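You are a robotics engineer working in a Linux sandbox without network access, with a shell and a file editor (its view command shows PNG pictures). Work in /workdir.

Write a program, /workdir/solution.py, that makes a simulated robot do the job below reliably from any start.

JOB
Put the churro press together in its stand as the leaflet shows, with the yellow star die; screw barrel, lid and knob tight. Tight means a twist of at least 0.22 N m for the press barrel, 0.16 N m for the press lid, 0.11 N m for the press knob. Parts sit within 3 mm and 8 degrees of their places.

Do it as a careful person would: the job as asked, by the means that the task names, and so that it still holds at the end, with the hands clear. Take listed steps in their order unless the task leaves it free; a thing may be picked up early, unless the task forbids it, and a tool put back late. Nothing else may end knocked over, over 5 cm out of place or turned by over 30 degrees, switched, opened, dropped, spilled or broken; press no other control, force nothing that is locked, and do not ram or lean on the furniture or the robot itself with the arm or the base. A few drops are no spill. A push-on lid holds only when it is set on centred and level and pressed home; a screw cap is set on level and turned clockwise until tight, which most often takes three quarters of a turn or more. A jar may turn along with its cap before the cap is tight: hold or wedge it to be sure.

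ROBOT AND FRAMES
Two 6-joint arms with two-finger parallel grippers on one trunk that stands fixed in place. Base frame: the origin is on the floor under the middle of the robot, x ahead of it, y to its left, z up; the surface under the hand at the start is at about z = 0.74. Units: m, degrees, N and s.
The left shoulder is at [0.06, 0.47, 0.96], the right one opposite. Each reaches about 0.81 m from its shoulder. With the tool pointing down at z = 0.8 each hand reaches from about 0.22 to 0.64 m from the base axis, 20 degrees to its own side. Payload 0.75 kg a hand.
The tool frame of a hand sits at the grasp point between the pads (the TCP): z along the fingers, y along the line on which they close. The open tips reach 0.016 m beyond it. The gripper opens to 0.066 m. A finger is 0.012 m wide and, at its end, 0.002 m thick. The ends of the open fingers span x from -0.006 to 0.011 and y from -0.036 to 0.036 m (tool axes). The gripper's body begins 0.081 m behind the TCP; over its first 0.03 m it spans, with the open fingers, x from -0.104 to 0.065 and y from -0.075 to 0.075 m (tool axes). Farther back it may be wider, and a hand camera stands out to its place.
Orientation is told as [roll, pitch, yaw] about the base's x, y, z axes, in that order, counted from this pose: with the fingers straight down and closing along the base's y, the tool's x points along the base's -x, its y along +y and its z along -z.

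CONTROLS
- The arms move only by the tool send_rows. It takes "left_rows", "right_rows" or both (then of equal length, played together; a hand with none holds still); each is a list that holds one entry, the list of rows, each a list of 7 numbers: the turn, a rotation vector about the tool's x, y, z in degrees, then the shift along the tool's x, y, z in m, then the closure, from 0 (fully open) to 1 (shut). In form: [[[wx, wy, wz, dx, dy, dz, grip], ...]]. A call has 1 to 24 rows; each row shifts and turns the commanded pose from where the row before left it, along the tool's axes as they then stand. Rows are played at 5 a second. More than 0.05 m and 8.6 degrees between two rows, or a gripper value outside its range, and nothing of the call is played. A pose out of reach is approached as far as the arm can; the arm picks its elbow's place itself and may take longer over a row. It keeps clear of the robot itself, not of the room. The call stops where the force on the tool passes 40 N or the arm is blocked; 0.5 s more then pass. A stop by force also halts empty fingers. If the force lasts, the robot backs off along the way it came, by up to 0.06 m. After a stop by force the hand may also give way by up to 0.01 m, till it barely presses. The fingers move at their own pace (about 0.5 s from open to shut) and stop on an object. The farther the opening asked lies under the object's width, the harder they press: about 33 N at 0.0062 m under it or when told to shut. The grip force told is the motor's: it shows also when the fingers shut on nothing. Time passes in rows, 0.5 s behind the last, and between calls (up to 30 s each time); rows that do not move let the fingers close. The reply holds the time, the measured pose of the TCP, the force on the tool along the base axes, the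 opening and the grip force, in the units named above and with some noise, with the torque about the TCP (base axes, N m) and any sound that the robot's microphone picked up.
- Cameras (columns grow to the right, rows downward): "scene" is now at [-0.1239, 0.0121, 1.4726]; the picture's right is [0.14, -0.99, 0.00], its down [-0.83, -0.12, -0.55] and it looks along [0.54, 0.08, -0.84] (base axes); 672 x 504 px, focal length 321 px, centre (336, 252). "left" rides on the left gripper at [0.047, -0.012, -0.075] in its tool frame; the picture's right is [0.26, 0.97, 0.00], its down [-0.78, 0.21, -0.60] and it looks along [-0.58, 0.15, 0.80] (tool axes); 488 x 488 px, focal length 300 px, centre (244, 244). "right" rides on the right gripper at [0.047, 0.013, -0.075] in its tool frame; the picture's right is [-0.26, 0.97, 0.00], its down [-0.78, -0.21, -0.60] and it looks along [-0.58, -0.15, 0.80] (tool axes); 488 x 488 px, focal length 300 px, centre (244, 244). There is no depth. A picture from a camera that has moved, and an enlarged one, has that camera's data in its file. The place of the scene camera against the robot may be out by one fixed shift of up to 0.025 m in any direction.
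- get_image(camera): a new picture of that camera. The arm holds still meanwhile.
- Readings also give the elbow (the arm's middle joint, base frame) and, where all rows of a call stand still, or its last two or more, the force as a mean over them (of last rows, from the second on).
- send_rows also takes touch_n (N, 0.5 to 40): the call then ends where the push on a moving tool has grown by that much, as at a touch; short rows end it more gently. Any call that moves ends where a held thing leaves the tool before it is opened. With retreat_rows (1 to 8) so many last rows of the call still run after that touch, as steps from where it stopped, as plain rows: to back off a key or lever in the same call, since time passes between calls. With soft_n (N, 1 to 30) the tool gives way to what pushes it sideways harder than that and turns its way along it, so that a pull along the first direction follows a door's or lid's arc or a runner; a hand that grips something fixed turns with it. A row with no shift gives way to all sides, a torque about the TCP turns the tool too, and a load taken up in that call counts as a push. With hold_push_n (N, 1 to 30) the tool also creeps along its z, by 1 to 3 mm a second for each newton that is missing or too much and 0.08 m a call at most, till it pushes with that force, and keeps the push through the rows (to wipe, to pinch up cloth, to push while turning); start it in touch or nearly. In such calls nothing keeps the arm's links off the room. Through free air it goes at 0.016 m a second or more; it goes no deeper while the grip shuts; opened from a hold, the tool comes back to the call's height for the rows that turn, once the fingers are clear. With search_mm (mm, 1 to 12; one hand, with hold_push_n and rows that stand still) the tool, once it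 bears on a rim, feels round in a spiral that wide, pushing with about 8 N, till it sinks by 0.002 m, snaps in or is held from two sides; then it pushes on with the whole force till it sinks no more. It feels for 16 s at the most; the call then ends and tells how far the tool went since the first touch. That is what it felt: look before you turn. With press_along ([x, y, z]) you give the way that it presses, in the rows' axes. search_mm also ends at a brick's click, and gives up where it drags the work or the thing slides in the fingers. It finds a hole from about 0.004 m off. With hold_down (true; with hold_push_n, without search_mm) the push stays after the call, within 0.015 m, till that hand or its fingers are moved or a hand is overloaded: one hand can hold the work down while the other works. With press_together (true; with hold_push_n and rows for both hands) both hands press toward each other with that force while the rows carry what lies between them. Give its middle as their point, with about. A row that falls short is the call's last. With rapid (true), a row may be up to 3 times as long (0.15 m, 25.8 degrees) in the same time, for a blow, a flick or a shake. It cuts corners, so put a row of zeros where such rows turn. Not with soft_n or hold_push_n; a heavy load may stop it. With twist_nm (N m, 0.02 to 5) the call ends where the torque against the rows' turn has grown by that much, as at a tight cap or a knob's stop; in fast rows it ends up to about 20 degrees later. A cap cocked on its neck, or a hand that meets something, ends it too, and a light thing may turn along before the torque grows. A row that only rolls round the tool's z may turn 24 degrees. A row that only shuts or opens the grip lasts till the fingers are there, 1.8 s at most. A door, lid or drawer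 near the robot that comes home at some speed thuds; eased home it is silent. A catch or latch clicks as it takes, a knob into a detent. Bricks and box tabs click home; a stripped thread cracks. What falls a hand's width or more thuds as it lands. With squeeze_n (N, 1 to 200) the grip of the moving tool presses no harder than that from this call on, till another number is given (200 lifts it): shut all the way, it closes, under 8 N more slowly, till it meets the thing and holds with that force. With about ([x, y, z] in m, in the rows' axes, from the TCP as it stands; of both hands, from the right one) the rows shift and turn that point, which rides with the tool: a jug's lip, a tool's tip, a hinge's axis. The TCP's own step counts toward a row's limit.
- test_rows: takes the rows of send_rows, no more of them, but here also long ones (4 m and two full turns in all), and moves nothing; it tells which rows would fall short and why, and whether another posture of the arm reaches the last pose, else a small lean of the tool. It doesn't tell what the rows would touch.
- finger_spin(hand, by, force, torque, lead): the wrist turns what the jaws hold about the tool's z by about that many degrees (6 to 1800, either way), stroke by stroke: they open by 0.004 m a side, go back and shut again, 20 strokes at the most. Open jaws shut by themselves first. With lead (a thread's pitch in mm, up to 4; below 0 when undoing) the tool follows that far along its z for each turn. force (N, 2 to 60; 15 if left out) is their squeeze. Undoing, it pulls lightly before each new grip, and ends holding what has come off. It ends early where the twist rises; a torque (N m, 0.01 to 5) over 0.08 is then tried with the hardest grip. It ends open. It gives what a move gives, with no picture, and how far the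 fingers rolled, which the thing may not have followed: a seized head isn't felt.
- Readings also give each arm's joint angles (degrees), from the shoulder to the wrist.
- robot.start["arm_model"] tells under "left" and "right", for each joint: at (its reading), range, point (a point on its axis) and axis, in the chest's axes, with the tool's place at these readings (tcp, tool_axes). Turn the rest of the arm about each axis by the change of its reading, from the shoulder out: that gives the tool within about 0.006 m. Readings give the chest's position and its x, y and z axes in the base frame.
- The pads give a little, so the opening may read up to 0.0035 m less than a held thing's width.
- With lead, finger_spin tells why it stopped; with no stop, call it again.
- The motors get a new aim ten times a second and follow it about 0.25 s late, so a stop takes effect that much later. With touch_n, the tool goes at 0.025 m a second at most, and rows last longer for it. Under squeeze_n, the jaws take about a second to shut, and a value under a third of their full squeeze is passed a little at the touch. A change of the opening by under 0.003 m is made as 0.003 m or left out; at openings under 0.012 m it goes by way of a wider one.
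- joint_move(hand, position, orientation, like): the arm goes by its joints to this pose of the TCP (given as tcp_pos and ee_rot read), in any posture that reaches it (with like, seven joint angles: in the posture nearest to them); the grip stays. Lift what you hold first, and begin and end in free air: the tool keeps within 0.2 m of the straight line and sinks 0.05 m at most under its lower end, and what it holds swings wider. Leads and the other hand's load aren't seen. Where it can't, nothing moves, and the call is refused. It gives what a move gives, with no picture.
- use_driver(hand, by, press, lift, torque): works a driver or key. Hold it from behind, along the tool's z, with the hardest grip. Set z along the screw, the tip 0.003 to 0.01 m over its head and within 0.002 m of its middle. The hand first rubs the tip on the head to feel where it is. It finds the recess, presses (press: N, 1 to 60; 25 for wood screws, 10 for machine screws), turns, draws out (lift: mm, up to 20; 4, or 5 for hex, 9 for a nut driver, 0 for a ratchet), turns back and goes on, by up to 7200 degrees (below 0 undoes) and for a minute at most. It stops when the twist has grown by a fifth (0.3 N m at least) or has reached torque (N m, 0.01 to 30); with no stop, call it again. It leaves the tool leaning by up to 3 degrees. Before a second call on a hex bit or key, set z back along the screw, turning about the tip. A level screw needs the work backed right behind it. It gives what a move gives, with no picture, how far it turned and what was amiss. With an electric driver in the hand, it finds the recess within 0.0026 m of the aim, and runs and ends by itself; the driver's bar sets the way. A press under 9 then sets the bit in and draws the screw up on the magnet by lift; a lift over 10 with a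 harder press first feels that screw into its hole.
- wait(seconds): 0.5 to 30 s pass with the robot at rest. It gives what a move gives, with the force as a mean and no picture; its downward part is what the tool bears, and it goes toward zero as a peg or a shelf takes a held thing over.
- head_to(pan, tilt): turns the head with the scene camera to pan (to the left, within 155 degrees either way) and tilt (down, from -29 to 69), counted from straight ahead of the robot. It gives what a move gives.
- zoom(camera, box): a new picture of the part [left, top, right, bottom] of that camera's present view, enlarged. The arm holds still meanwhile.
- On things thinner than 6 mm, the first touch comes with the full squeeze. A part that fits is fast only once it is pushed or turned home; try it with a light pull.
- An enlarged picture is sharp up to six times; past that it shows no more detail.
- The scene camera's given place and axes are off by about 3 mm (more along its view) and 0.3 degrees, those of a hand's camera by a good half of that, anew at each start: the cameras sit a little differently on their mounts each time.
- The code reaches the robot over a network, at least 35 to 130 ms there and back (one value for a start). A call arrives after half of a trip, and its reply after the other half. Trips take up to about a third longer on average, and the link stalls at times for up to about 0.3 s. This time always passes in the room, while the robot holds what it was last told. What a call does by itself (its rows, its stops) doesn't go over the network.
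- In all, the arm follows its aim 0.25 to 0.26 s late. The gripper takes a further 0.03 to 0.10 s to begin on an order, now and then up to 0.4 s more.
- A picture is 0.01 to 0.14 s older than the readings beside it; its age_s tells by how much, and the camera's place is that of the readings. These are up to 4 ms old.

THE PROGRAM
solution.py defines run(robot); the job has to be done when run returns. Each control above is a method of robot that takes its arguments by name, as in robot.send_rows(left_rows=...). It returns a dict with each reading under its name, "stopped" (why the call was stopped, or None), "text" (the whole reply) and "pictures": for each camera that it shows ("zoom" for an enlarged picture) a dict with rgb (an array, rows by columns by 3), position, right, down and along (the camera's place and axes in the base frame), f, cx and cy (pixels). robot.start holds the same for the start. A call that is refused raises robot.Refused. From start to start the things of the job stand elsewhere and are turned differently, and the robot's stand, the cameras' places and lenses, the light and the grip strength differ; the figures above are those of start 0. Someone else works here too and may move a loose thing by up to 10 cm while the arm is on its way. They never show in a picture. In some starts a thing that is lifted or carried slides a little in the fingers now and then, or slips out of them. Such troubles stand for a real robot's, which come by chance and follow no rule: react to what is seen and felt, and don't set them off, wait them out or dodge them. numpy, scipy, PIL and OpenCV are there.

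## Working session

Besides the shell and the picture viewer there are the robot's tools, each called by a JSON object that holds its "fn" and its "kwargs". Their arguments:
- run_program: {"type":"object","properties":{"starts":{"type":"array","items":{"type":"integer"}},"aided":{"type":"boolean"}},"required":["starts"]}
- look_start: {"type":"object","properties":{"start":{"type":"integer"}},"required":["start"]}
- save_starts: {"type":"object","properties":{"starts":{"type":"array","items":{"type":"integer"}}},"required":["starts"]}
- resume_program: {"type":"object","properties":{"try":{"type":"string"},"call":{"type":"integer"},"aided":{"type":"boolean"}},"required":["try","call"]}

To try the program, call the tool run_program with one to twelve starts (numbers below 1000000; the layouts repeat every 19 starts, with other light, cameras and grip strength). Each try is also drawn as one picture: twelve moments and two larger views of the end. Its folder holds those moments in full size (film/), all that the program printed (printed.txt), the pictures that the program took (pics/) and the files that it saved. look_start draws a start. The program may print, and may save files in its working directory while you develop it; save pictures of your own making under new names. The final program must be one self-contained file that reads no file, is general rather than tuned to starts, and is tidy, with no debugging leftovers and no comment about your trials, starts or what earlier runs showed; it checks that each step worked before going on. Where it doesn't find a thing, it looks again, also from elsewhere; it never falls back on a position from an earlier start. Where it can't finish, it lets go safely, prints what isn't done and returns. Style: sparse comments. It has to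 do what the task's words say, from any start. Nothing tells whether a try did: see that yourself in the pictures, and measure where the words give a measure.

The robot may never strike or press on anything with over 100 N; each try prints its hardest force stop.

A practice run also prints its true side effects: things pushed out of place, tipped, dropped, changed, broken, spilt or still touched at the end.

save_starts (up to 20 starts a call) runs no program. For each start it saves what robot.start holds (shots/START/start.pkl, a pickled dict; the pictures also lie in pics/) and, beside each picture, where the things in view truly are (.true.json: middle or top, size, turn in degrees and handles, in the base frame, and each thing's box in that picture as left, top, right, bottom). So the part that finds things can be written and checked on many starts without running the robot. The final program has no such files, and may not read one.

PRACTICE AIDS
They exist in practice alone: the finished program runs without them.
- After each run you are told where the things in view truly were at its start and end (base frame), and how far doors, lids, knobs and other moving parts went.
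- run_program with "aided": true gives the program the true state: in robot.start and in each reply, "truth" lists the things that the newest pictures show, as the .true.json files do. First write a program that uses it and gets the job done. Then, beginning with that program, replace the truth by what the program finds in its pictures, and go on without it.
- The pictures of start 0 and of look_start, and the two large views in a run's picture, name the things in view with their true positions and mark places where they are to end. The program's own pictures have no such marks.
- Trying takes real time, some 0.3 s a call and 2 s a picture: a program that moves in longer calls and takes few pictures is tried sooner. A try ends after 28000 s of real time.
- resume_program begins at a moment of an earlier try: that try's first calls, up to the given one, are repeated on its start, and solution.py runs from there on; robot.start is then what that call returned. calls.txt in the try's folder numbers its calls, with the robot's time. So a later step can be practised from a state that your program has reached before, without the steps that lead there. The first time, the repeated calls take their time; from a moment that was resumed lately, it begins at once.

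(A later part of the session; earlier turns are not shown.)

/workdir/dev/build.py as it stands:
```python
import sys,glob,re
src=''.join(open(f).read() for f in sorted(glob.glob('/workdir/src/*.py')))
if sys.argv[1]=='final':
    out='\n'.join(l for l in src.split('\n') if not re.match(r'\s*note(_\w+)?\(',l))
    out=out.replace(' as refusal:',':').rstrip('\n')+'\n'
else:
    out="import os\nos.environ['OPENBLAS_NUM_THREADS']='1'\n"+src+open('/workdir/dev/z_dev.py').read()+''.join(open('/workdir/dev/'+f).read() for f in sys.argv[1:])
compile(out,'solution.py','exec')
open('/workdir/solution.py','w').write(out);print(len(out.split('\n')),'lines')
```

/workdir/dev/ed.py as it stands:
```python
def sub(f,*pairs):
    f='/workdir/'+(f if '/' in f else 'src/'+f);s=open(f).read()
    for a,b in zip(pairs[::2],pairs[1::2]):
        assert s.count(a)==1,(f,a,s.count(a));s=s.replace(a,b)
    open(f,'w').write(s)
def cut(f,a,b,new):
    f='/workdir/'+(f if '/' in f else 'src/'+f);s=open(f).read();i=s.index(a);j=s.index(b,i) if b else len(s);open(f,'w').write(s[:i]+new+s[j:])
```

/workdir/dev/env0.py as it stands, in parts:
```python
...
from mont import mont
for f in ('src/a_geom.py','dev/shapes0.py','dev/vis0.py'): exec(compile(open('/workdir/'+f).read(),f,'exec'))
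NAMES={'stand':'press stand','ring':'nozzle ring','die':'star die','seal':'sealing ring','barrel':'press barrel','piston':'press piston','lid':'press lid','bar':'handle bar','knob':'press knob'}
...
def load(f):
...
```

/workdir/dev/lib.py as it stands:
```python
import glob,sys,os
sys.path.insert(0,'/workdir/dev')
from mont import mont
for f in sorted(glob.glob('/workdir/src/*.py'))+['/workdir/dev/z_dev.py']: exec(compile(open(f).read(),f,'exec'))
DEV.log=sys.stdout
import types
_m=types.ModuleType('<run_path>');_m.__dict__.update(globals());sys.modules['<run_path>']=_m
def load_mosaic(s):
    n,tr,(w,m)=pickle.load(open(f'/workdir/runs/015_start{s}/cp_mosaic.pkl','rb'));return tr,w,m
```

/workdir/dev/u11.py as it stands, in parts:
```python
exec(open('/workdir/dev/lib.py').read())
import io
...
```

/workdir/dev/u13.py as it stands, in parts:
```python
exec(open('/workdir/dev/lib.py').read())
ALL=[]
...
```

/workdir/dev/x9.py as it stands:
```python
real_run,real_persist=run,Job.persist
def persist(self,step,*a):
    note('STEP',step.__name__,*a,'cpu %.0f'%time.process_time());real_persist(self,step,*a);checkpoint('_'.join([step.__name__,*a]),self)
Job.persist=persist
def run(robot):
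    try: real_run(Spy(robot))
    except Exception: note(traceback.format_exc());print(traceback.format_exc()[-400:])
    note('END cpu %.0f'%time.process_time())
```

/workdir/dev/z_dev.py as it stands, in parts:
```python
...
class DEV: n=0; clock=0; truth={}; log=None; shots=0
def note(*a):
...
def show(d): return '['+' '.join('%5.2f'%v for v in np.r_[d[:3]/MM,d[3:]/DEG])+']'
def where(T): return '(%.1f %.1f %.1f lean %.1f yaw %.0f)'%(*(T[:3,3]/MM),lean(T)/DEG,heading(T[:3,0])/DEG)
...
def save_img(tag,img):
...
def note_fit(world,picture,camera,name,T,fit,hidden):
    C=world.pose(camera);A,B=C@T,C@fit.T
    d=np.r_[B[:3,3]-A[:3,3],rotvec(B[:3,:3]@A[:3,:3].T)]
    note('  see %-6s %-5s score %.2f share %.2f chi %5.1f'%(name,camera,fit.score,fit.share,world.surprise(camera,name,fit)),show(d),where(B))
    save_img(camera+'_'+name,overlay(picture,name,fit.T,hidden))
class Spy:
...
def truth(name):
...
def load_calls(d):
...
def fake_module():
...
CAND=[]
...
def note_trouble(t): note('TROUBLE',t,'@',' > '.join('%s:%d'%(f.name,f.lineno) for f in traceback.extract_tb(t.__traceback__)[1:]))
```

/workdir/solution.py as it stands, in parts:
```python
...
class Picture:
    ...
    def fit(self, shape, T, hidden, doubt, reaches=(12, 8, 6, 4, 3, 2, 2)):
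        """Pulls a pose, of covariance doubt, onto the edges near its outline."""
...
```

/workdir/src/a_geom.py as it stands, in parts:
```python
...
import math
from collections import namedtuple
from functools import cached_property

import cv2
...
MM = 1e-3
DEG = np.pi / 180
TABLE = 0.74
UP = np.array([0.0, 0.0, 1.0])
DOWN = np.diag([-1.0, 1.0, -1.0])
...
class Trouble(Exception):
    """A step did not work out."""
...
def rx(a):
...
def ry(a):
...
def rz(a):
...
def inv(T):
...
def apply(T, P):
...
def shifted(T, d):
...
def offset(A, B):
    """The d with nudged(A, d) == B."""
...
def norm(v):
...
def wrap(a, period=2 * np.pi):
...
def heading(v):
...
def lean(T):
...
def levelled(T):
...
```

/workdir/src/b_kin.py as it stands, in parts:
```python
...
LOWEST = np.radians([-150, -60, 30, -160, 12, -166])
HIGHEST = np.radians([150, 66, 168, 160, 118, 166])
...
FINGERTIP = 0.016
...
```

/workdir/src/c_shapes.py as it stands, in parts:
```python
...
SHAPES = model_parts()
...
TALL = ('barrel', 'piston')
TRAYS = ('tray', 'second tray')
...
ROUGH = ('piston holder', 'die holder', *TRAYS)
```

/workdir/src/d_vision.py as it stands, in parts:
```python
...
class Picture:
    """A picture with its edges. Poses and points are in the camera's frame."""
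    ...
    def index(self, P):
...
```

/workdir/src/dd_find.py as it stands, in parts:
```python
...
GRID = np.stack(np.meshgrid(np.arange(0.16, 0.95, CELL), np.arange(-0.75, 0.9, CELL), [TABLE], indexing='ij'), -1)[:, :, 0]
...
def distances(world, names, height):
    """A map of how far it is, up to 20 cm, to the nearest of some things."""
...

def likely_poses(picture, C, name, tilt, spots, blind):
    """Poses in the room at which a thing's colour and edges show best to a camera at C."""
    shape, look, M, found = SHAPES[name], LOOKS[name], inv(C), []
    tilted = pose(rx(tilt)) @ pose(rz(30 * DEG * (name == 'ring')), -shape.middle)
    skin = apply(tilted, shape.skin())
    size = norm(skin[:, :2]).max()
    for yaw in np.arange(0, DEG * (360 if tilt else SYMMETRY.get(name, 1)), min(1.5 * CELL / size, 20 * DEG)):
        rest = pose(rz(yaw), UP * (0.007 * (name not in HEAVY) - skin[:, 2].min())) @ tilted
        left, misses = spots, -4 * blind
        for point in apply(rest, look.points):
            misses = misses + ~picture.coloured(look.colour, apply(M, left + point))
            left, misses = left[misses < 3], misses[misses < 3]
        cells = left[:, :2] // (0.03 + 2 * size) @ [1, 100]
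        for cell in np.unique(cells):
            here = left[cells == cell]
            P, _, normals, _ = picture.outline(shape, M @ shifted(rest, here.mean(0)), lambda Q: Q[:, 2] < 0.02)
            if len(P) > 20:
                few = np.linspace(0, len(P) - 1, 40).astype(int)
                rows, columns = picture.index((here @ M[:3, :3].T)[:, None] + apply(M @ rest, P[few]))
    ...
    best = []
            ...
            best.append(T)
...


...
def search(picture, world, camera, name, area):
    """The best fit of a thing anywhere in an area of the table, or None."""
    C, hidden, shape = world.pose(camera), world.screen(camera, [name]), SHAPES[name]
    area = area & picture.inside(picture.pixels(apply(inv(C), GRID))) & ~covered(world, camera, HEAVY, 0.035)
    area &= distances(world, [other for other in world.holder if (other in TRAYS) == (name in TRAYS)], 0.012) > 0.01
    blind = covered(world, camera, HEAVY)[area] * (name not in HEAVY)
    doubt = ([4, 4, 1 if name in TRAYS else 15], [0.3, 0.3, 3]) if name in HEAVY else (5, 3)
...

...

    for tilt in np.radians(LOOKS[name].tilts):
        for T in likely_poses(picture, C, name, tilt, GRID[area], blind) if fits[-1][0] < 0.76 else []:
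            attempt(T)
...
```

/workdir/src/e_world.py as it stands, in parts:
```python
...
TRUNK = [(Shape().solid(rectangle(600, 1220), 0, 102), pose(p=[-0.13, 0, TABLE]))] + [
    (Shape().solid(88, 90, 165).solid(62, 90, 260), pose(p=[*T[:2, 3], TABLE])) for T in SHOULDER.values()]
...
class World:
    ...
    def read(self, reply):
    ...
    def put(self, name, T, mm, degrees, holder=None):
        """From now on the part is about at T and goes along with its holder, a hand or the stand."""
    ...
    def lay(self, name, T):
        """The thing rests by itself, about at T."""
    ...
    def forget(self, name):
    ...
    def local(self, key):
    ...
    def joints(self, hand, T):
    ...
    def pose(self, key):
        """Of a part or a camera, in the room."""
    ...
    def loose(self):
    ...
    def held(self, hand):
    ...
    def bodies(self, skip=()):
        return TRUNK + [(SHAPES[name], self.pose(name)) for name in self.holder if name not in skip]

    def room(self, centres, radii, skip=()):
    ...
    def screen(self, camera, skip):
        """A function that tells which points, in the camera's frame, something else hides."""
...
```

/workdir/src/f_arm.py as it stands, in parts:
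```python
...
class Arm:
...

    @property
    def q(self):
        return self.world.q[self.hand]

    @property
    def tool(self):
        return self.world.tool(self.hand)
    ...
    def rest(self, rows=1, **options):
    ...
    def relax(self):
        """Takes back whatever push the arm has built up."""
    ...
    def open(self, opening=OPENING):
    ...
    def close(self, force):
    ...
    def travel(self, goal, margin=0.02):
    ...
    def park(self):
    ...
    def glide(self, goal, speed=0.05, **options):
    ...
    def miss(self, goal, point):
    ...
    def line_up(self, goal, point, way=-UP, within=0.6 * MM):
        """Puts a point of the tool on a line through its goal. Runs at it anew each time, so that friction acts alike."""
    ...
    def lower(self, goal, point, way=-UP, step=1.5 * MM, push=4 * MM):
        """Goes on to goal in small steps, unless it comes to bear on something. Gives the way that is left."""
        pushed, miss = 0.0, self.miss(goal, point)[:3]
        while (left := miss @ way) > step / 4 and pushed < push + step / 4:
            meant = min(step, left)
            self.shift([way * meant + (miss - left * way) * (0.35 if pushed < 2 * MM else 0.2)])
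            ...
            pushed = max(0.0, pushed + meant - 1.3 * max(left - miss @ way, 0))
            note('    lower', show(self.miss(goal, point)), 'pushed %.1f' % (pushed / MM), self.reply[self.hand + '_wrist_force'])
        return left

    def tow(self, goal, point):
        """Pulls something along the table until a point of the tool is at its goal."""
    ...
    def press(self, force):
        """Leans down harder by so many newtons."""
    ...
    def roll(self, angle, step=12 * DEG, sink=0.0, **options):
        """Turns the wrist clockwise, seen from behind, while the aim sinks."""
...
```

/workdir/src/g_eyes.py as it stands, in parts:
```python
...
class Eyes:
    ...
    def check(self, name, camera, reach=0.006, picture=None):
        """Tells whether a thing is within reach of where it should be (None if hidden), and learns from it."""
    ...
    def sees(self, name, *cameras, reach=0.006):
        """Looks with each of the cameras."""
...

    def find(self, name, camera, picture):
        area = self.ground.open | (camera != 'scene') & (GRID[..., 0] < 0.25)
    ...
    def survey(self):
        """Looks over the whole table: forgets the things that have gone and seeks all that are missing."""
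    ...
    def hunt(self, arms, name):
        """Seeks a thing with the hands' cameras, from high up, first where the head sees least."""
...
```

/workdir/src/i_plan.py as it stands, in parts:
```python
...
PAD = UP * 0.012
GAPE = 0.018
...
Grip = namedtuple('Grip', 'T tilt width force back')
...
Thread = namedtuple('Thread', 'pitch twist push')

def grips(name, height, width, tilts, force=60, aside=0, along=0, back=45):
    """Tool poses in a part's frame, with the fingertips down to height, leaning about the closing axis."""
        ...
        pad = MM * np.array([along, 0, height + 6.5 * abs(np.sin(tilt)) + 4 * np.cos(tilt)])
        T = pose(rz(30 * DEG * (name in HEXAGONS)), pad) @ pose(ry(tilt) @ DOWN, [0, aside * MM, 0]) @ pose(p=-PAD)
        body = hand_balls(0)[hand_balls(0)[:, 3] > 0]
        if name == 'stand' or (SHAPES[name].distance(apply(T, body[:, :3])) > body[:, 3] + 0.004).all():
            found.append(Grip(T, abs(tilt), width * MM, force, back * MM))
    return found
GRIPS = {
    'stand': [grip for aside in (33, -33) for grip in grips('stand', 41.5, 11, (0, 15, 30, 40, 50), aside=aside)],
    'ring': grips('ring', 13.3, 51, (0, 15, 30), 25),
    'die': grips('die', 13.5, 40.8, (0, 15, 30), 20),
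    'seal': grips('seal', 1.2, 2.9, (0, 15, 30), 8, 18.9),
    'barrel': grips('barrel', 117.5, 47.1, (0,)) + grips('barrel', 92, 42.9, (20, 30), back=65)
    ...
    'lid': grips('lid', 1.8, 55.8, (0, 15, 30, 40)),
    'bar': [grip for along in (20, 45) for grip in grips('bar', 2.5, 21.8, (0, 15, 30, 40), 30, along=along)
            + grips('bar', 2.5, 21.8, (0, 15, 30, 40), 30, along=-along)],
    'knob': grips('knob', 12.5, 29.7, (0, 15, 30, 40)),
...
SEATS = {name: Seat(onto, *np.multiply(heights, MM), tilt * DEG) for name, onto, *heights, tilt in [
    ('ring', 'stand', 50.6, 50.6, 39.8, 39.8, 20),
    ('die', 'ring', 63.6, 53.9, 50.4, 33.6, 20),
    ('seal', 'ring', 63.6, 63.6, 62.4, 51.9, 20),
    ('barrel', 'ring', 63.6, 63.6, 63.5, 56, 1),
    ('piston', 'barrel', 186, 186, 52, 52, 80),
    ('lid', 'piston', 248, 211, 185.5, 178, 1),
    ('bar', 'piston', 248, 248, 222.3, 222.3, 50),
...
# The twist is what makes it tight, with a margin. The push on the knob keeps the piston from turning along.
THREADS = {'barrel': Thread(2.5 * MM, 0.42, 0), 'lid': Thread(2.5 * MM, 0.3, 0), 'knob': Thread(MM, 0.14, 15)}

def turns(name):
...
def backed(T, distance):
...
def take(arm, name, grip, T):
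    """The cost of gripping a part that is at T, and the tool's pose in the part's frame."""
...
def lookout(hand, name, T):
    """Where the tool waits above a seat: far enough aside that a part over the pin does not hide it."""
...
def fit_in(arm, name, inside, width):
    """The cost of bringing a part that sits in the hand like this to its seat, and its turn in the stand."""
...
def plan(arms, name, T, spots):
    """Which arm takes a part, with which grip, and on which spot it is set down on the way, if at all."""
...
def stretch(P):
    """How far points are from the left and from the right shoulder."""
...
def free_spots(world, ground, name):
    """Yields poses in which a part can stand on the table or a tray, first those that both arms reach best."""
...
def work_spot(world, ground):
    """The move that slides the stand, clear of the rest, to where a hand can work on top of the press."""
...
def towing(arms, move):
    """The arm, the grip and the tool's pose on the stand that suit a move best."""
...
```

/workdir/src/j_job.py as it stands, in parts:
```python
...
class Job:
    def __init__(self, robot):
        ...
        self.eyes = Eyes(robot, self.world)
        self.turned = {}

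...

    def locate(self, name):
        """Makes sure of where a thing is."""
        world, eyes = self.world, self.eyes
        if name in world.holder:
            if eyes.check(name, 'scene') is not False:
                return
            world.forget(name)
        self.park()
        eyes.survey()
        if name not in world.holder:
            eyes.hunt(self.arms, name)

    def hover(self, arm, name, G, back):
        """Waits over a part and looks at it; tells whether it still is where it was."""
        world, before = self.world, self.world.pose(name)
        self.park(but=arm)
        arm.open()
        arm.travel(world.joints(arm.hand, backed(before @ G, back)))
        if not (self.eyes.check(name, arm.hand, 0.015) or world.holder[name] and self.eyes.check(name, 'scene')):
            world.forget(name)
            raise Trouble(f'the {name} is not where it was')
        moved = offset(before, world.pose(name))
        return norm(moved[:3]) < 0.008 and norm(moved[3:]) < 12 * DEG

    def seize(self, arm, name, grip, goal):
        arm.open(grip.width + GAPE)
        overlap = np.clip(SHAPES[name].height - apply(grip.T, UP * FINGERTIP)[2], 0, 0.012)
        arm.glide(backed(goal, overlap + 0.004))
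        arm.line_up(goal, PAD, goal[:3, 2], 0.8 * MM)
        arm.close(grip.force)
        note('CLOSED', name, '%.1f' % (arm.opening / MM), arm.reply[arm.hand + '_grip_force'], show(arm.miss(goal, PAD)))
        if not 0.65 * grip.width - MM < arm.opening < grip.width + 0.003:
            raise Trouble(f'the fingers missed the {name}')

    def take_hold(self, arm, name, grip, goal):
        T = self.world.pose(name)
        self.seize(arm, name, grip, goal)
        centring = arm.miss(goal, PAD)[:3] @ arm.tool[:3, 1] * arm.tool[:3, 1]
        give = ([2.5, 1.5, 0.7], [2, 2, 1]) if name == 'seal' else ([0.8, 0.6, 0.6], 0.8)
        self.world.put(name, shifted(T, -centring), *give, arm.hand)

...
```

```bash
cd /workdir && cat > /tmp/e2.py <<'EOF'
import sys;sys.path.insert(0,'/workdir/dev')
from ed import *
cut('j_job.py','    def locate(',None,'''    def locate(self, name):
        """Makes sure of where a thing is."""
        world, eyes = self.world, self.eyes
        self.park()
        if name in world.holder:
            if eyes.check(name, 'scene') is not False:
                return
            world.forget(name)
        if name in self.offered and eyes.seated(name):
            return
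        eyes.survey()
        if name not in world.holder:
            eyes.hunt(self.arms, name)
            self.park()

    def hover(self, arm, name, G, back):
        """Waits over a part and looks at it; tells whether it still is where it was."""
        world, before = self.world, self.world.pose(name)
        self.park(but=arm)
        arm.open()
        arm.travel(world.joints(arm.hand, backed(before @ G, back)))
        if not (self.eyes.check(name, arm.hand, 0.015) or world.holder[name] and self.eyes.check(name, 'scene')):
            world.forget(name)
            raise Trouble(f'the {name} is not where it was')
        moved = offset(before, world.pose(name))
        return norm(moved[:3]) < 0.012 and norm(moved[3:]) < 12 * DEG

    def seize(self, arm, name, grip, goal):
        arm.open(grip.width + GAPE)
        overlap = np.clip(SHAPES[name].height - apply(grip.T, UP * FINGERTIP)[2], 0, 0.012)
        arm.line_up(backed(goal, overlap + 0.007), PAD, goal[:3, 2], 1.2 * MM)
        arm.lower(backed(goal, 0.003), PAD, goal[:3, 2], 3.5 * MM)
        if arm.lower(goal, PAD, goal[:3, 2], push=3 * MM) > 0.004:
            raise Trouble(f'something is in the way of the {arm.hand} hand')
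        arm.close(grip.force)
        note('CLOSED', name, '%.1f' % (arm.opening / MM), arm.reply[arm.hand + '_grip_force'], show(arm.miss(goal, PAD)))
        if not (arm.gripping and -0.35 * grip.width - 0.002 < arm.opening - grip.width < 0.003):
            raise Trouble(f'the fingers missed the {name}')

    def take_hold(self, arm, name, grip, goal):
        T = self.world.pose(name)
        self.seize(arm, name, grip, goal)
        centring = arm.miss(goal, PAD)[:3] @ arm.tool[:3, 1] * arm.tool[:3, 1]
        give = ([2.5, 1.5, 0.7], [2, 2, 1]) if name == 'seal' else ([0.8, 0.6, 0.6], 0.8)
        self.world.put(name, shifted(T, -centring), *give, arm.hand)

    def seen_in_hand(self, arm, name):
        cameras = ('scene', arm.hand) if name in TALL else (arm.hand, 'scene')
        return arm.gripping and any(self.eyes.check(name, camera, reach)
                                    for camera in cameras for reach in (0.006, SHAPES[name].size))

    def still_held(self, arm, name):
        if not self.seen_in_hand(arm, name):
            raise Trouble(f'the {name} has slipped')
        note('  in hand', name, '%.1f' % (arm.opening / MM), where(pose(DOWN) @ self.world.local(name)), truth(name))

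    def pick(self, arm, name, grip):
        world = self.world
        for _ in range(3):
            cost, G = take(arm, name, grip, world.pose(name))
            if not np.isfinite(cost):
                raise Trouble(f'the {name} is out of reach')
            if self.hover(arm, name, G, grip.back):
                break
        note('PICK', name, where(world.pose(name)), truth(name))
        self.take_hold(arm, name, grip, world.pose(name) @ G)
        arm.glide(shifted(arm.tool, UP * 0.04))
        self.still_held(arm, name)

    def let_go(self, arm, back):
        arm.relax()
        arm.open(arm.opening + GAPE)
        arm.glide(backed(arm.tool, back))

    def set_down(self, arm, name, spots):
        world = self.world
        grip = Grip(inv(world.local(name)), 0, arm.opening, 0, GRIPS[name][0].back + 0.02 * (name == 'barrel'))
        ways = [(*take(arm, name, grip, spot), spot) for spot in spots]
        cost, G, spot = min(ways, key=lambda way: way[0], default=[np.inf] * 3)
        if not np.isfinite(cost):
            raise Trouble(f'there is no room to set the {name} down')
        spot = spot @ G @ world.local(name)
        arm.travel(world.joints(arm.hand, shifted(spot, UP * 0.035) @ inv(world.local(name))))
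        self.eyes.check(name, arm.hand if name in TALL else 'scene')
        unsure = 0 if self.seen_in_hand(arm, name) else 0.01
        goal, foot = spot @ inv(world.local(name)), world.local(name)[:3, 3]
        arm.line_up(shifted(goal, UP * (0.011 + unsure)), foot, within=2 * MM)
        arm.lower(shifted(goal, -UP * (0.005 + unsure)), foot, push=2 * MM)
        world.put(name, pose(spot[:3, :3], [*world.pose(name)[:2, 3], spot[2, 3]]), [2, 2, 0.5], [0.5, 0.5, 3])
        self.let_go(arm, grip.back)
        note('SET DOWN', name, where(world.pose(name)), truth(name))

    def fetch(self, name):
        """Gets a part into the hand that can fit it."""
        world = self.world
        for _ in range(4):
            arm, grip, spot = plan(self.arms, name, world.pose(name), free_spots(world, self.eyes.ground, name))
            self.pick(arm, name, grip)
            if spot is None:
                return arm, grip
            self.set_down(arm, name, [spot])
            self.locate(name)
        raise Trouble(f'the {name} does not come within reach')

    def bring_stand(self):
        """Slides the stand by its collar to where the hands can work."""
        world = self.world
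        self.locate('stand')
        move = work_spot(world, self.eyes.ground)
        if not move.any():
            return
        arm, grip, G = towing(self.arms, move)
        if not self.hover(arm, 'stand', G, grip.back):
            raise Trouble('the stand is not where it was')
        goal = world.pose('stand') @ G
        self.seize(arm, 'stand', grip, goal)
        try:
            arm.tow(shifted(goal, move), PAD)
        finally:
            world.lay('stand', arm.tool @ inv(G))
        self.let_go(arm, grip.back)
        arm.park()
        self.eyes.survey()
        note('TOWED', where(world.pose('stand')), truth('stand'))

    # ---- fitting

    def above(self, name, R, height, aside=0):
        """The tool's pose that has a held part at this height over the table, on the axis of what guides it there."""
        seat = SEATS[name]
        guide, level = ('barrel', seat.release) if name == 'lid' and height < 0.205 else (seat.onto, seat.entry)
        T = self.world.pose(guide)
        mouth = apply(T, UP * (TABLE + level - T[2, 3]))[:2] + aside
        return pose(R, [*mouth, TABLE + height]) @ inv(self.world.local(name))

    def insert(self, arm, name, grip):
        """Lowers a held part onto its seat, or onto the start of its thread."""
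        world, eyes, seat = self.world, self.eyes, SEATS[name]
        self.offered.add(name)
        for attempt in range(7):
            cost, turn = fit_in(arm, name, world.local(name), grip.width)
            if not np.isfinite(cost):
                raise Trouble(f'the {name} sits badly in the hand')
            T = world.pose('stand') @ turn @ inv(world.local(name))
            arm.travel(world.joints(arm.hand, lookout(arm.hand, name, T)))
            if not eyes.sees('stand', 'scene', arm.hand):
                raise Trouble('the stand is not where it was')
            if seat.onto != 'stand':
                eyes.sees(seat.onto, 'scene', arm.hand)
            eyes.check(name, arm.hand if name in TALL else 'scene')
            self.still_held(arm, name)

            R = levelled(world.pose('stand') @ turn)[:3, :3]
            aside = 0.2 * MM * attempt * (attempt > 1) * rz(2.4 * attempt)[:2, 0]
            left = self.sink(arm, name, R, aside)
            note('SUNK', name, 'left %.1f' % (left / MM), where(inv(world.pose('stand')) @ world.pose(name)))
            if left < (5 if name in THREADS else 2.5) * MM and (name != 'knob' or self.knob_holds(arm, R, aside)):
                return
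            arm.glide(self.above(name, R, seat.over + 0.015), 0.03)
        raise Trouble(f'the {name} does not go into its place')

    def sink(self, arm, name, R, aside):
        """Gives how far above its mark the part has come to rest."""
        seat, foot = SEATS[name], self.world.local(name)[:3, 3]
        end = seat.release - 0.003 * (seat.release - seat.rest < 0.01)
        arm.glide(self.above(name, R, seat.over + 0.02, aside))
        arm.line_up(self.above(name, R, seat.over + 0.011, aside), foot)
        for height, step in (seat.entry + 0.007, 4), (seat.entry - 0.005, 1.5), (seat.release + 0.009, 6), (end, 1.5):
            if arm.lower(self.above(name, R, max(height, end), aside), foot, step=step * MM) > 2 * MM:
                break
        return self.world.pose(name)[2, 3] - TABLE - seat.release

    def knob_holds(self, arm, R, aside):
        """Lifts the knob a little: if its thread has caught, the bar comes along."""
        world, bar = self.world, self.world.pose('bar')
        arm.roll(40 * DEG)
        arm.glide(self.above('knob', rz(-40 * DEG) @ R, SEATS['knob'].release + 0.012, aside), 0.03)
        caught = self.eyes.sees('bar', 'scene', arm.hand, reach=0.015) and world.pose('bar')[2, 3] > bar[2, 3] + 0.003
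        note('CAUGHT', caught, where(world.local('bar')), truth('bar'))
        world.put('bar', pose(world.pose('bar')[:3, :3], bar[:3, 3]), 1, [0.8, 0.8, 3], 'stand')
        if caught:
            goal = self.above('knob', rz(-40 * DEG) @ R, SEATS['knob'].release - 0.003, aside)
            arm.lower(goal, world.local('knob')[:3, 3], step=3 * MM, push=0.015)
        return caught

    def leave(self, arm, name, back):
        """Lets go of a part that should now stand on the press's axis."""
        world = self.world
        T = levelled(inv(world.pose('stand')) @ world.pose(name))
        T[:3, 3] = [*T[:2, 3] * (0.6 if name in ('bar', 'knob') else 0), self.due_height(name)]
        world.put(name, world.pose('stand') @ T, [0.5, 0.5, 1.5] if T[2, 3] < 0.2 else 1.2, [0.8, 0.8, 3], 'stand')
        self.let_go(arm, back)

    def inspect(self, arm, name):
        """Makes sure that a part is in its place."""
        if not self.eyes.sees(name, arm.hand, 'scene'):
            arm.park()
            if not self.eyes.check(name, 'scene', 0.015):
                self.world.forget(name)
                raise Trouble(f'the {name} is not in the press')
        T = self.world.local(name)
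        note('SITS', name, where(T), truth(name))
        if abs(T[2, 3] - SEATS[name].rest) > 2.5 * MM or lean(T) > 6 * DEG:
            raise Trouble(f'the {name} does not sit right')

    # ---- screwing

    def thread_left(self, name):
        """The angle that a thread should still have to go."""
        return (SEATS[name].release - SEATS[name].rest) / THREADS[name].pitch * 2 * np.pi - self.turned[name]

    def due_height(self, name):
        lift = max(self.thread_left(name), 0) * THREADS[name].pitch / (2 * np.pi) if name in THREADS else 0
        return SEATS[name].rest + lift

    def regrip(self, arm, name):
        """Grips a part of the press from straight above, with the wrist wound back. Gives the part's height."""
        world, grip = self.world, next(grip for grip in GRIPS[name] if not grip.tilt)
        G = turns(name) @ grip.T
        q = world.joints(arm.hand, backed(levelled(world.pose(name)) @ G, 0.02))
        best = abs(q[:, 5] - LOWEST[5] - 11 * DEG).argmin()
        if abs(q[best] - arm.q)[:5].max() < 0.2:
            arm.roll(q[best, 5] - arm.q[5], 20 * DEG)
            if not (self.eyes.check(name, arm.hand) or self.eyes.check(name, 'scene')):
                raise Trouble(f'the {name} is not where it was')
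        else:
            self.hover(arm, name, G[best], SEATS[name].over - SEATS[name].rest + 0.02)
        note('REGRIP', name, where(world.local(name)), truth(name))
        height = world.local(name)[2, 3]
        self.take_hold(arm, name, grip, levelled(world.pose(name)) @ G[best])
        return height

    def start_thread_anew(self, arm, name):
        R, release = levelled(self.world.pose(name))[:3, :3], SEATS[name].release
        arm.line_up(self.above(name, R, release + 0.009), self.world.local(name)[:3, 3], within=MM)
        arm.lower(self.above(name, R, release - 0.003), self.world.local(name)[:3, 3])
        note('ANEW', name, where(inv(self.world.pose('stand')) @ self.world.pose(name)))
        self.turned[name] = 0.0

    def stroke(self, arm, name, idle):
        """Screws as far as the wrist goes; tells whether the thread is tight. Notes its free twist in idle."""
        (pitch, twist, push), loads = THREADS[name], [0.0] * 6
        if push:
            arm.press(push)
        while arm.q[5] < HIGHEST[5] - 6 * DEG:
            left = self.thread_left(name)
            enough = twist * np.clip(1 + 0.03 * left, 0.8, 1)
            if np.mean(loads[-5:]) > enough if push else min(loads[-3:]) > enough:
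                return True
            if push and left < 0.5 and np.mean(loads[-2:]) > 0.06 and norm(arm.force) < 30:
                arm.press(3)
            step = np.clip(left - 50 * DEG, 5 * DEG, 80 * DEG)
            if loads[-1] > 0.13:
                step = (4 if push else 0.5 if loads[-1] > enough else 1.5) * DEG
            step = min(step, HIGHEST[5] - 4 * DEG - arm.q[5])
            arm.roll(step, 8 * DEG, pitch * step / (2 * np.pi), twist_nm=0.6)
            self.turned[name] += step
            if left > 0.5:
                idle.append(-arm.twist)
            loads.append(-arm.twist - np.median(idle))
            note('  screw', name, '%.0f twist %.2f lag %.2f' % (self.turned[name] / DEG, arm.twist, (arm.aim - arm.q)[5] / DEG), where(inv(self.world.pose('stand')) @ self.world.pose(name)), arm.force)
        return False

    def tighten(self, arm, name):
        world, seat, idle = self.world, SEATS[name], [0.06]
        if world.held(arm.hand) and (lean(pose(DOWN) @ world.local(name)) > 3 * DEG
                                     or norm(world.local(name)[:2, 3]) > 2 * MM):
            self.leave(arm, name, 0.02)
        for _ in range(7 + int(self.thread_left(name) / 4)):
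            if not world.held(arm.hand):
                height = self.regrip(arm, name)
                lag = height - self.due_height(name)
                if lag > 2 * MM and height < seat.release - MM:
                    self.turned[name] = (seat.release - height + 0.5 * MM) / THREADS[name].pitch * 2 * np.pi
                elif abs(lag) > 3 * MM or name != 'knob' and self.thread_left(name) < -2 * np.pi:
                    self.start_thread_anew(arm, name)
            tight = self.stroke(arm, name, idle) and self.thread_left(name) < 2 * np.pi
            self.leave(arm, name, 0.04 if tight else 0.02)
            if tight:
                note('TIGHT', name, 'idle %.2f' % np.median(idle))
                return
        raise Trouble(f'the {name} does not get tight')

    # ---- the steps

    def nearest_arm(self):
        return self.arms[stretch(self.world.pose('stand')[:3, 3]).argmin()]

    def mount(self, name):
        world = self.world
        for other in dict.fromkeys(('stand', *TALL, name)):
            if not world.holder.get(other):
                self.locate(other)
        arm = self.nearest_arm()
        if world.holder[name] != 'stand':
            self.turned[name] = 0.0
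            arm, grip = self.fetch(name)
            self.insert(arm, name, grip)
            if name not in THREADS:
                self.leave(arm, name, grip.back)
        if name in THREADS:
            self.tighten(arm, name)
        arm.open()
        self.inspect(arm, name)

    def square_bar(self):
        """Turns the piston by its knob, the way that tightens, until the bar lies along the stand."""
        arm = self.nearest_arm()
        for _ in range(6):
            if not self.eyes.sees('bar', 'scene', arm.hand, reach=0.04):
                raise Trouble('the bar is not in view')
            askew = wrap(heading(self.world.local('bar')[:3, 0]), np.pi)
            note('BAR askew %.1f' % (askew / DEG), truth('bar'), truth('piston'), truth('knob'))
            if abs(askew) < 4 * DEG:
                return
            self.regrip(arm, 'knob')
            arm.roll(askew % np.pi * (0.9 if askew % np.pi > 0.5 else 1), 4 * DEG, twist_nm=0.4)
            self.leave(arm, 'knob', 0.03)
            arm.open()
        raise Trouble('the bar does not turn with the knob')

    def empty_hand(self, arm):
        world, name = self.world, self.world.held(arm.hand)
        if name and arm.gripping:
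            seat, place = SEATS[name], (inv(world.pose('stand')) @ world.pose(name))[:3, 3]
            if norm(place[:2]) < 0.015 and place[2] < seat.over + 0.012 and name in self.offered:
                if place[2] < seat.release + 0.002 or self.turned[name]:
                    return self.leave(arm, name, 0.03)
                arm.glide(shifted(arm.tool, UP * (seat.over + 0.015 - place[2])), 0.03)
            self.set_down(arm, name, free_spots(world, self.eyes.ground, name))
        elif arm.grip:
            if name:
                world.forget(name)
            self.let_go(arm, 0.03)
        arm.open()

    def recover(self):
        """Empties the hands safely and takes them out of the way."""
        for arm in self.arms:
            self.empty_hand(arm)
        self.park()

    def persist(self, step, *arguments):
        """Does a step; after a mishap tidies up, looks again and tries anew."""
        for attempt in range(6):
            try:
                if attempt:
                    self.recover()
                    self.eyes.survey()
                return step(*arguments)
            except (Trouble, self.robot.Refused) as trouble:
                note_trouble(trouble)
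                if attempt == 5:
                    raise Trouble(trouble) from None
                print(f'Trying again: {trouble}.')


def run(robot):
    job = Job(robot)
    steps = [('look round', job.prepare), ('bring the stand within reach', job.bring_stand),
             *((f'fit the {name}', job.mount, name) for name in SEATS), ('square the bar', job.square_bar)]
    try:
        while steps:
            job.persist(*steps[0][1:])
            steps.pop(0)
        print('The press is assembled.')
    except Trouble as trouble:
        print(f'Stopped: {trouble}. Not done: {", ".join(step[0] for step in steps)}.')
    try:
        job.persist(job.recover)
    except Trouble as trouble:
        print(f'The hands are not clear: {trouble}.')
''')
sub('j_job.py',"self.turned = {}","self.turned, self.offered = dict.fromkeys(SEATS, 0.0), set()")
sub('f_arm.py',"""    @property
    def twist(self):""","""    @property
    def force(self):
        return self.reply[self.hand + '_wrist_force']

    @property
    def twist(self):""")
sub('g_eyes.py',"""    def find(self""",'''    def seated(self, name):
        """Tells whether a part that was lost sits in the press."""
        world, seat = self.world, SEATS[name]
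        world.put(name, shifted(world.pose('stand'), UP * seat.rest), [1, 1, 3], [1.5, 1.5, 5], 'stand')
        if not (self.check(name, 'scene', 0.01) and norm(world.local(name)[:2, 3]) < 0.004
                and abs(world.local(name)[2, 3] - seat.rest - 0.003) < 0.006):
            world.forget(name)
        return name in world.holder

    def find(self''')
sub('i_plan.py',"('piston', 'barrel', 186, 186, 52, 52, 80)","('piston', 'barrel', 186, 186, 61, 52, 80)","248, 211, 185.5","248, 213, 185.5","Thread(MM, 0.14, 15)","Thread(MM, 0.15, 14)",
"def grips(name, height, width, tilts, force=60, aside=0, along=0, back=45):","def grips(name, height, width, tilts, force=60, aside=0, along=0, back=45, cant=0):",
"pose(ry(tilt) @ DOWN, [0, aside","pose(rx(cant * DEG) @ ry(tilt) @ DOWN, [0, aside",
"found.append(Grip(T, abs(tilt), ","found.append(Grip(T, abs(tilt) + 4 * abs(cant * DEG), ",
"""    'bar': [grip for along in (20, 45) for grip in grips('bar', 2.5, 21.8, (0, 15, 30, 40), 30, along=along)
            + grips('bar', 2.5, 21.8, (0, 15, 30, 40), 30, along=-along)],""",
"""    'bar': [grip for along in (20, -20, 45, -45) for height, tilts, cant in
            ((2.5, (0, 15, 30, 40), 0), (7, (0,), 15), (7, (0,), -15))
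            for grip in grips('bar', height, 21.8, tilts, 30, along=along, cant=cant)],""")
EOF
python3 /tmp/e2.py; export OPENBLAS_NUM_THREADS=1; rm /tmp/sv*.pkl; ls runs | grep 015_ | tr '\n' ' '; python3 dev/u11.py 10 0 12 2>&1 | cut -c1-150
```

```text
015_start0 015_start10 015_start11 015_start12 015_start16 015_start22 015_start3 015_start41 015_start5 015_start6 015_start7 015_start9 == 10 (331.9 151.9 740.0 lean 0.0 yaw 111) [331.93 151.89 740.  ] [418.5  678.75]
   0     0 PLAN ring left tilt 0 cost 0.7 (direct 0.7, first 0.3 last 0.4) False
   0     0 PLAN die left tilt 0 cost 0.8 (direct 0.8, first 0.3 last 0.4) False
   0     0 PLAN seal left tilt 0 cost 0.8 (direct 0.8, first 0.4 last 0.4) False
   0     0 PLAN barrel right tilt 60 cost 7.3 (direct inf, first 1.1 last 0.2) (415.5 69.0 740.0 lean 0.0 yaw 0)
   0     0 PLAN piston left tilt 30 cost 0.9 (direct 0.9, first 0.0 last 0.4) False
   0     0 PLAN lid left tilt 30 cost 6.9 (direct inf, first 0.4 last 0.6) (447.0 209.0 740.0 lean 0.0 yaw 0)
   0     0 PLAN bar left tilt 0 cost 3.9 (direct 3.9, first 1.1 last 0.1) False
   0     0 PLAN knob right tilt 0 cost 5.7 (direct inf, first 0.3 last 0.4) (261.5 -39.5 746.0 lean 0.0 yaw 0)
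== 0 (506.5 69.1 740.0 lean 0.0 yaw 67) [289.5 107.5 740. ] [429.04 621.43]
   0     0 TOW left tilt 15 cost 0.5 [-217.04   38.4    -0.  ]
   0     0 PLAN ring left tilt 0 cost 0.7 (direct 0.7, first 0.3 last 0.4) False
   0     0 PLAN die left tilt 0 cost 0.9 (direct 0.9, first 0.4 last 0.4) False
   0     0 PLAN seal left tilt 0 cost 0.8 (direct 0.8, first 0.4 last 0.4) False
   0     0 PLAN barrel right tilt 20 cost 4.5 (direct inf, first 0.1 last 0.2) (268.5 -1.0 740.0 lean 0.0 yaw 0)
   0     0 PLAN piston right tilt 45 cost 2.1 (direct 2.1, first 0.0 last 0.4) False
   0     0 PLAN lid right tilt 0 cost 5.8 (direct inf, first 0.4 last 0.6) (268.5 -8.0 740.0 lean 0.0 yaw 0)
   0     0 PLAN bar right tilt 30 cost 2.1 (direct 2.1, first 0.4 last 0.1) False
   0     0 PLAN knob right tilt 30 cost 6.2 (direct inf, first 0.4 last 0.4) (415.5 65.5 740.0 lean 0.0 yaw 0)
== 12 (438.1 -12.1 740.0 lean 0.0 yaw -179) [338.5 -60.5 740. ] [599.16 495.23]
   0     0 TOW right tilt 15 cost 0.4 [-99.56 -48.44  -0.  ]
   0     0 PLAN ring left tilt 15 cost 3.0 (direct 3.0, first 0.4 last 0.4) False
   0     0 PLAN die left tilt 15 cost 3.0 (direct 3.0, first 0.3 last 0.4) False
   0     0 PLAN seal left tilt 15 cost 2.8 (direct 2.8, first 0.4 last 0.4) False
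   0     0 PLAN barrel right tilt 0 cost 3.0 (direct 3.0, first 0.3 last 0.3) False
   0     0 PLAN piston right tilt 15 cost 0.8 (direct 0.8, first 0.0 last 0.7) False
   0     0 PLAN lid right tilt 0 cost 1.8 (direct 1.8, first 0.4 last 1.4) False
   0     0 PLAN bar right tilt 0 cost 0.6 (direct 0.6, first 0.4 last 0.3) False
   0     0 PLAN knob right tilt 0 cost 1.8 (direct 1.8, first 0.3 last 1.5) False
```

```bash
cd /workdir && cat > /tmp/e3.py <<'EOF'
import sys;sys.path.insert(0,'/workdir/dev')
from ed import *
sub('f_arm.py','''unless it comes to bear on something. Gives the way that is left."""''','''and gives 0, unless it comes to bear on something: then the way that is left."""''',
'''        while (left := miss @ way) > step / 4 and pushed < push + step / 4:
''','''        while (left := miss @ way) > step / 4:
            if pushed > push + step / 4 - 0.5 * MM:
                return left
''','''_wrist_force'])
        return left
''','''_wrist_force'])
        return 0
''')
sub('j_job.py','''        arm.lower(backed(goal, 0.003), PAD, goal[:3, 2], 3.5 * MM)
        if arm.lower(goal, PAD, goal[:3, 2], push=3 * MM) > 0.004:
''','''        if (arm.lower(backed(goal, 0.003), PAD, way, 3.5 * MM) or arm.lower(goal, PAD, way, push=3 * MM)) > 0.004:
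''',"PAD, goal[:3, 2], 1.2 * MM)","PAD, way, 1.2 * MM)","        overlap = np.clip(","        way, overlap = goal[:3, 2], np.clip(",
"step=step * MM) > 2 * MM:","step=step * MM):",
"""        arm.glide(self.above('knob', rz(-40 * DEG) @ R, SEATS['knob'].release + 0.012, aside), 0.03)
""","""        seated = self.above('knob', rz(-40 * DEG) @ R, SEATS['knob'].release, aside)
        arm.glide(shifted(seated, UP * 0.012), 0.03)
""","""            goal = self.above('knob', rz(-40 * DEG) @ R, SEATS['knob'].release - 0.003, aside)
            arm.lower(goal, world.local('knob')[:3, 3], step=3 * MM, push=0.015)
""","""            self.turned['knob'] = 40 * DEG
            arm.glide(shifted(seated, UP * 0.003), 0.02)
            arm.lower(shifted(seated, -UP * 0.003), world.local('knob')[:3, 3])
""")
sub('dd_find.py',"""    area &= distances(world, [other for other in world.holder if (other in TRAYS) == (name in TRAYS)], 0.012) > 0.01
""","""    others, stand = {other for other in world.loose() if (other in TRAYS) == (name in TRAYS)}, {'stand'}
    area &= np.minimum(distances(world, others - stand, 0.012), distances(world, others & stand, 0.04)) > 0.01
    spots = GRID[area] + np.outer(distances(world, others & stand, 0.012)[area] < 0, UP * 0.021)
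""","tilt, GRID[area], blind)","tilt, spots, blind)")
sub('dev/z_dev.py',"""    save_img(camera+'_'+name""","""    if fit.score<0.66 and name not in ROUGH and DEV.log is not sys.stdout: fake_module();pickle.dump((world,camera,name),open('bad_%04d.pkl'%DEV.n,'wb'))
    save_img(camera+'_'+name""")
EOF
python3 /tmp/e3.py; cat >> dev/lib.py <<'EOF'
def load_pic(run,n):
    f=glob.glob(f'/workdir/runs/{run}/pics/{n:03d}_*.json')[0];d=json.load(open(f));d['rgb']=cv2.imread(f[:-4]+'png')[...,::-1].copy();return d
def run_mosaic(run,last):
    t=[load_pic(run,n) for n in range(last-5,last+1)]
    return Picture(dict(t[0],rgb=np.vstack([np.hstack([x['rgb'] for x in t[i:i+3]]) for i in(0,3)])))
def load_job(run,tag,n=None):
    j=pickle.load(open(f'/workdir/runs/{run}/cp_{tag}.pkl','rb'))[2]
    for o in (j,j.world,j.eyes,j.eyes.ground,*j.arms,*j.world.sights): o.__class__=globals()[type(o).__name__]
    if n: j.world.read([c[3] for c in load_calls('/workdir/runs/'+run) if c[0]<=n and 'left_tcp_pos' in c[3]][-1])
    return j
EOF
ls runs/022_start16/fit | grep survey | tr '\n' ' '; ls runs/022_start16/pics | grep -E "^127.*png" | tr '\n' ' '; cat runs/022_start16/pics/1278_zoom.json | head -c 600
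```

```text
0013_survey.jpg 0100_survey.jpg 0215_survey.jpg 0224_survey.jpg 0560_survey.jpg 0876_survey.jpg 1035_survey.jpg 1277_survey.jpg 1271_zoom.png 1272_zoom.png 1273_zoom.png 1274_zoom.png 1275_zoom.png 1276_zoom.png 127_zoom.png cat: runs/022_start16/pics/1278_zoom.json: No such file or directory
```

```bash
cd /workdir && export OPENBLAS_NUM_THREADS=1 && sed -i 's/{n:03d}_\*/{n-1:03d}_*/' dev/lib.py && cat > dev/u15.py <<'EOF'
exec(open('/workdir/dev/lib.py').read())
os.chdir('/tmp')
j=load_job('022_start16','mount_bar',1277);w=j.world;p=run_mosaic('022_start16',1277)
print(where(w.pose('stand')))
w.lay('stand',shifted(w.pose('stand'),[0.03,0.08,0]));w.forget('stand')
j.eyes.find('stand','scene',p);print(sorted([round(c[0],2) for c in CAND])[::-1][:8])
for n in ('barrel','lid','bar','piston'): j.eyes.check(n,'scene',0.006,p)
for run,n in (('022_start12',224),('022_start0',193),('022_start3',265)):
    j=load_job(run,'mount_die',n);t=time.time();j.eyes.check('seal','left',0.015,Picture(load_pic(run,n)));print(time.time()-t)
EOF
python3 dev/u15.py 2>&1 | cut -c1-170
```

```text
Traceback (most recent call last):
  File "/workdir/dev/u15.py", line 3, in <module>
    j=load_job('022_start16','mount_bar',1277);w=j.world;p=run_mosaic('022_start16',1277)
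                                                           ~~~~~~~~~~^^^^^^^^^^^^^^^^^^^^
  File "<string>", line 14, in run_mosaic
ValueError: all the input array dimensions except for the concatenation axis must match exactly, but along dimension 0, the array at index 0 has size 504 and the array at
```

```bash
cd /workdir && export OPENBLAS_NUM_THREADS=1 && python3 - <<'EOF'
exec(open('/workdir/dev/lib.py').read())
L=load_calls('runs/022_start16');a=[c[0] for c in L if c[1] in('zoom','get_image')]
b=sorted({int(os.path.basename(f).split('_')[0]) for f in glob.glob('runs/022_start16/pics/*.png')})
print(len(a),len(b),a[:12],b[:12],a[-3:],b[-3:])
EOF
```

```text
291 292 [7, 8, 9, 10, 11, 12, 13, 14, 15, 16, 18, 21] [0, 9, 10, 11, 12, 13, 14, 15, 16, 18, 19, 22] [1396, 1426, 1427] [1461, 1491, 1492]
```

```bash
cd /workdir && export OPENBLAS_NUM_THREADS=1 && python3 - <<'EOF'
import sys;sys.path.insert(0,'dev')
from ed import *
sub('dev/lib.py',"""    f=glob.glob(f'/workdir/runs/{run}/pics/{n-1:03d}_*.json')[0];""","""    a=[c[0] for c in load_calls('/workdir/runs/'+run) if c[1] in('zoom','get_image')]
    b=sorted({int(os.path.basename(f).split('_')[0]) for f in glob.glob(f'/workdir/runs/{run}/pics/*.png')})
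    f=glob.glob(f'/workdir/runs/{run}/pics/{b[a.index(n)-len(a)]:03d}_*.json')[0];""")
EOF
python3 dev/u15.py 2>&1 | cut -c1-170
```

```text
(284.5 83.7 740.0 lean 0.0 yaw 92)
   0     0 FIND stand scene None None
[np.float64(0.53), np.float64(0.47), np.float64(0.47), np.float64(0.47), np.float64(0.46), np.float64(0.46), np.float64(0.46), np.float64(0.45)]
   0     0    variants 0.25 -> 0.23 share 0.17
   0     0   see barrel scene score 0.25 share 0.22 chi   0.4 [22.51 21.72 -10.79  2.70  7.71  0.33] (337.3 185.6 785.3 lean 8.1 yaw -113)
   0     0    variants 0.19 -> 0.20 share 0.99
   0     0   see lid    scene score 0.19 share 0.99 chi   1.3 [-25.79 -15.45  5.04 12.41  6.52 -0.26] (288.4 147.3 922.7 lean 14.0 yaw 17)
   0     0    variants 0.44 -> 0.49 share 0.87
   0     0   see bar    scene score 0.44 share 0.86 chi   0.4 [16.66  8.12 -16.35  4.39  7.22  1.24] (330.3 170.8 945.6 lean 7.9 yaw 93)
   0     0    variants 0.15 -> 0.15 share 1.00
   0     0   see piston scene score 0.15 share 1.00 chi   5.1 [-58.71 -20.16 98.97  4.54 -9.25 -0.04] (255.7 143.2 891.9 lean 10.5 yaw 92)
   0     0    variants 0.55 -> 0.97 share 0.98
   0     0   see seal   left  score 0.97 share 0.98 chi   3.7 [-3.64 -1.33  4.25 -0.17  0.06 -0.00] (530.8 286.6 753.7 lean 0.2 yaw 0)
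0.36549830436706543
   0     0    variants 0.51 -> 0.97 share 0.96
   0     0   see seal   left  score 0.97 share 0.96 chi   8.7 [-5.49 -2.88  6.12 -0.14  0.65 -0.00] (493.9 373.4 753.9 lean 0.1 yaw -0)
0.27611446380615234
   0     0    variants 0.53 -> 0.95 share 0.97
   0     0   see seal   left  score 0.95 share 0.97 chi   4.0 [-3.87 -1.77  5.17 -0.12  0.32  0.00] (428.8 278.3 754.2 lean 0.1 yaw 0)
0.2750892639160156
```

```bash
cd /workdir && export OPENBLAS_NUM_THREADS=1 && python3 - <<'EOF'
import sys;sys.path.insert(0,'dev')
from ed import *
sub('a_geom.py','from collections import namedtuple\n','from collections import namedtuple\nfrom copy import copy\n')
sub('e_world.py',"""        return TRUNK + [(SHAPES[name], self.pose(name)) for name in self.holder if name not in skip]
""","""        return TRUNK + [(SHAPES[name], self.pose(name)) for name, holder in self.holder.items()
                        if name not in skip and (holder != 'stand' or holder in self.holder)]

    def laden(self, name):
        \"\"\"A thing's shape, with the parts that it carries as solids that hide its edges.\"\"\"
        shape, heights = copy(SHAPES[name]), {part: self.local(part)[2, 3] for part in self.holder}
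        shape.solids = shape.solids + [(section, z0 + z, z1 + z, hole) for part, z in heights.items()
                                       if self.holder[part] == name for section, z0, z1, hole in SHAPES[part].solids]
        return shape
""")
sub('dd_find.py',"world.screen(camera, [name]), SHAPES[name]","world.screen(camera, [name]), world.laden(name)")
EOF
python3 dev/u15.py 2>&1 | cut -c1-170 | head -8; python3 dev/build.py x9.py
```

```text
(284.5 83.7 740.0 lean 0.0 yaw 92)
   0     0 FIND stand scene 0.97 (284.0 82.6 740.0 lean 0.0 yaw 92) None
[np.float64(0.97), np.float64(0.97), np.float64(0.82), np.float64(0.82), np.float64(0.81), np.float64(0.81), np.float64(0.8), np.float64(0.8)]
   0     0   see barrel scene score 0.85 share 0.22 chi   0.1 [-0.11 -0.07  0.02  0.08  0.01  0.00] (284.2 82.7 796.1 lean 0.1 yaw -113)
   0     0   see lid    scene score 0.83 share 0.76 chi   8.8 [ 0.14  0.89  0.33 -0.10  0.10  0.00] (283.8 82.5 918.0 lean 0.1 yaw 17)
   0     0   see bar    scene score 0.89 share 0.94 chi   4.4 [-0.30  0.46  0.71  0.31 -0.04 -0.05] (283.0 82.5 962.7 lean 0.4 yaw 92)
   0     0   see piston scene score 0.79 share 0.14 chi   0.2 [-0.14  0.32 -0.00  0.12 -0.06  0.01] (284.0 83.0 792.9 lean 0.3 yaw 92)
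   0     0    variants 0.55 -> 0.97 share 0.98
1957 lines
```

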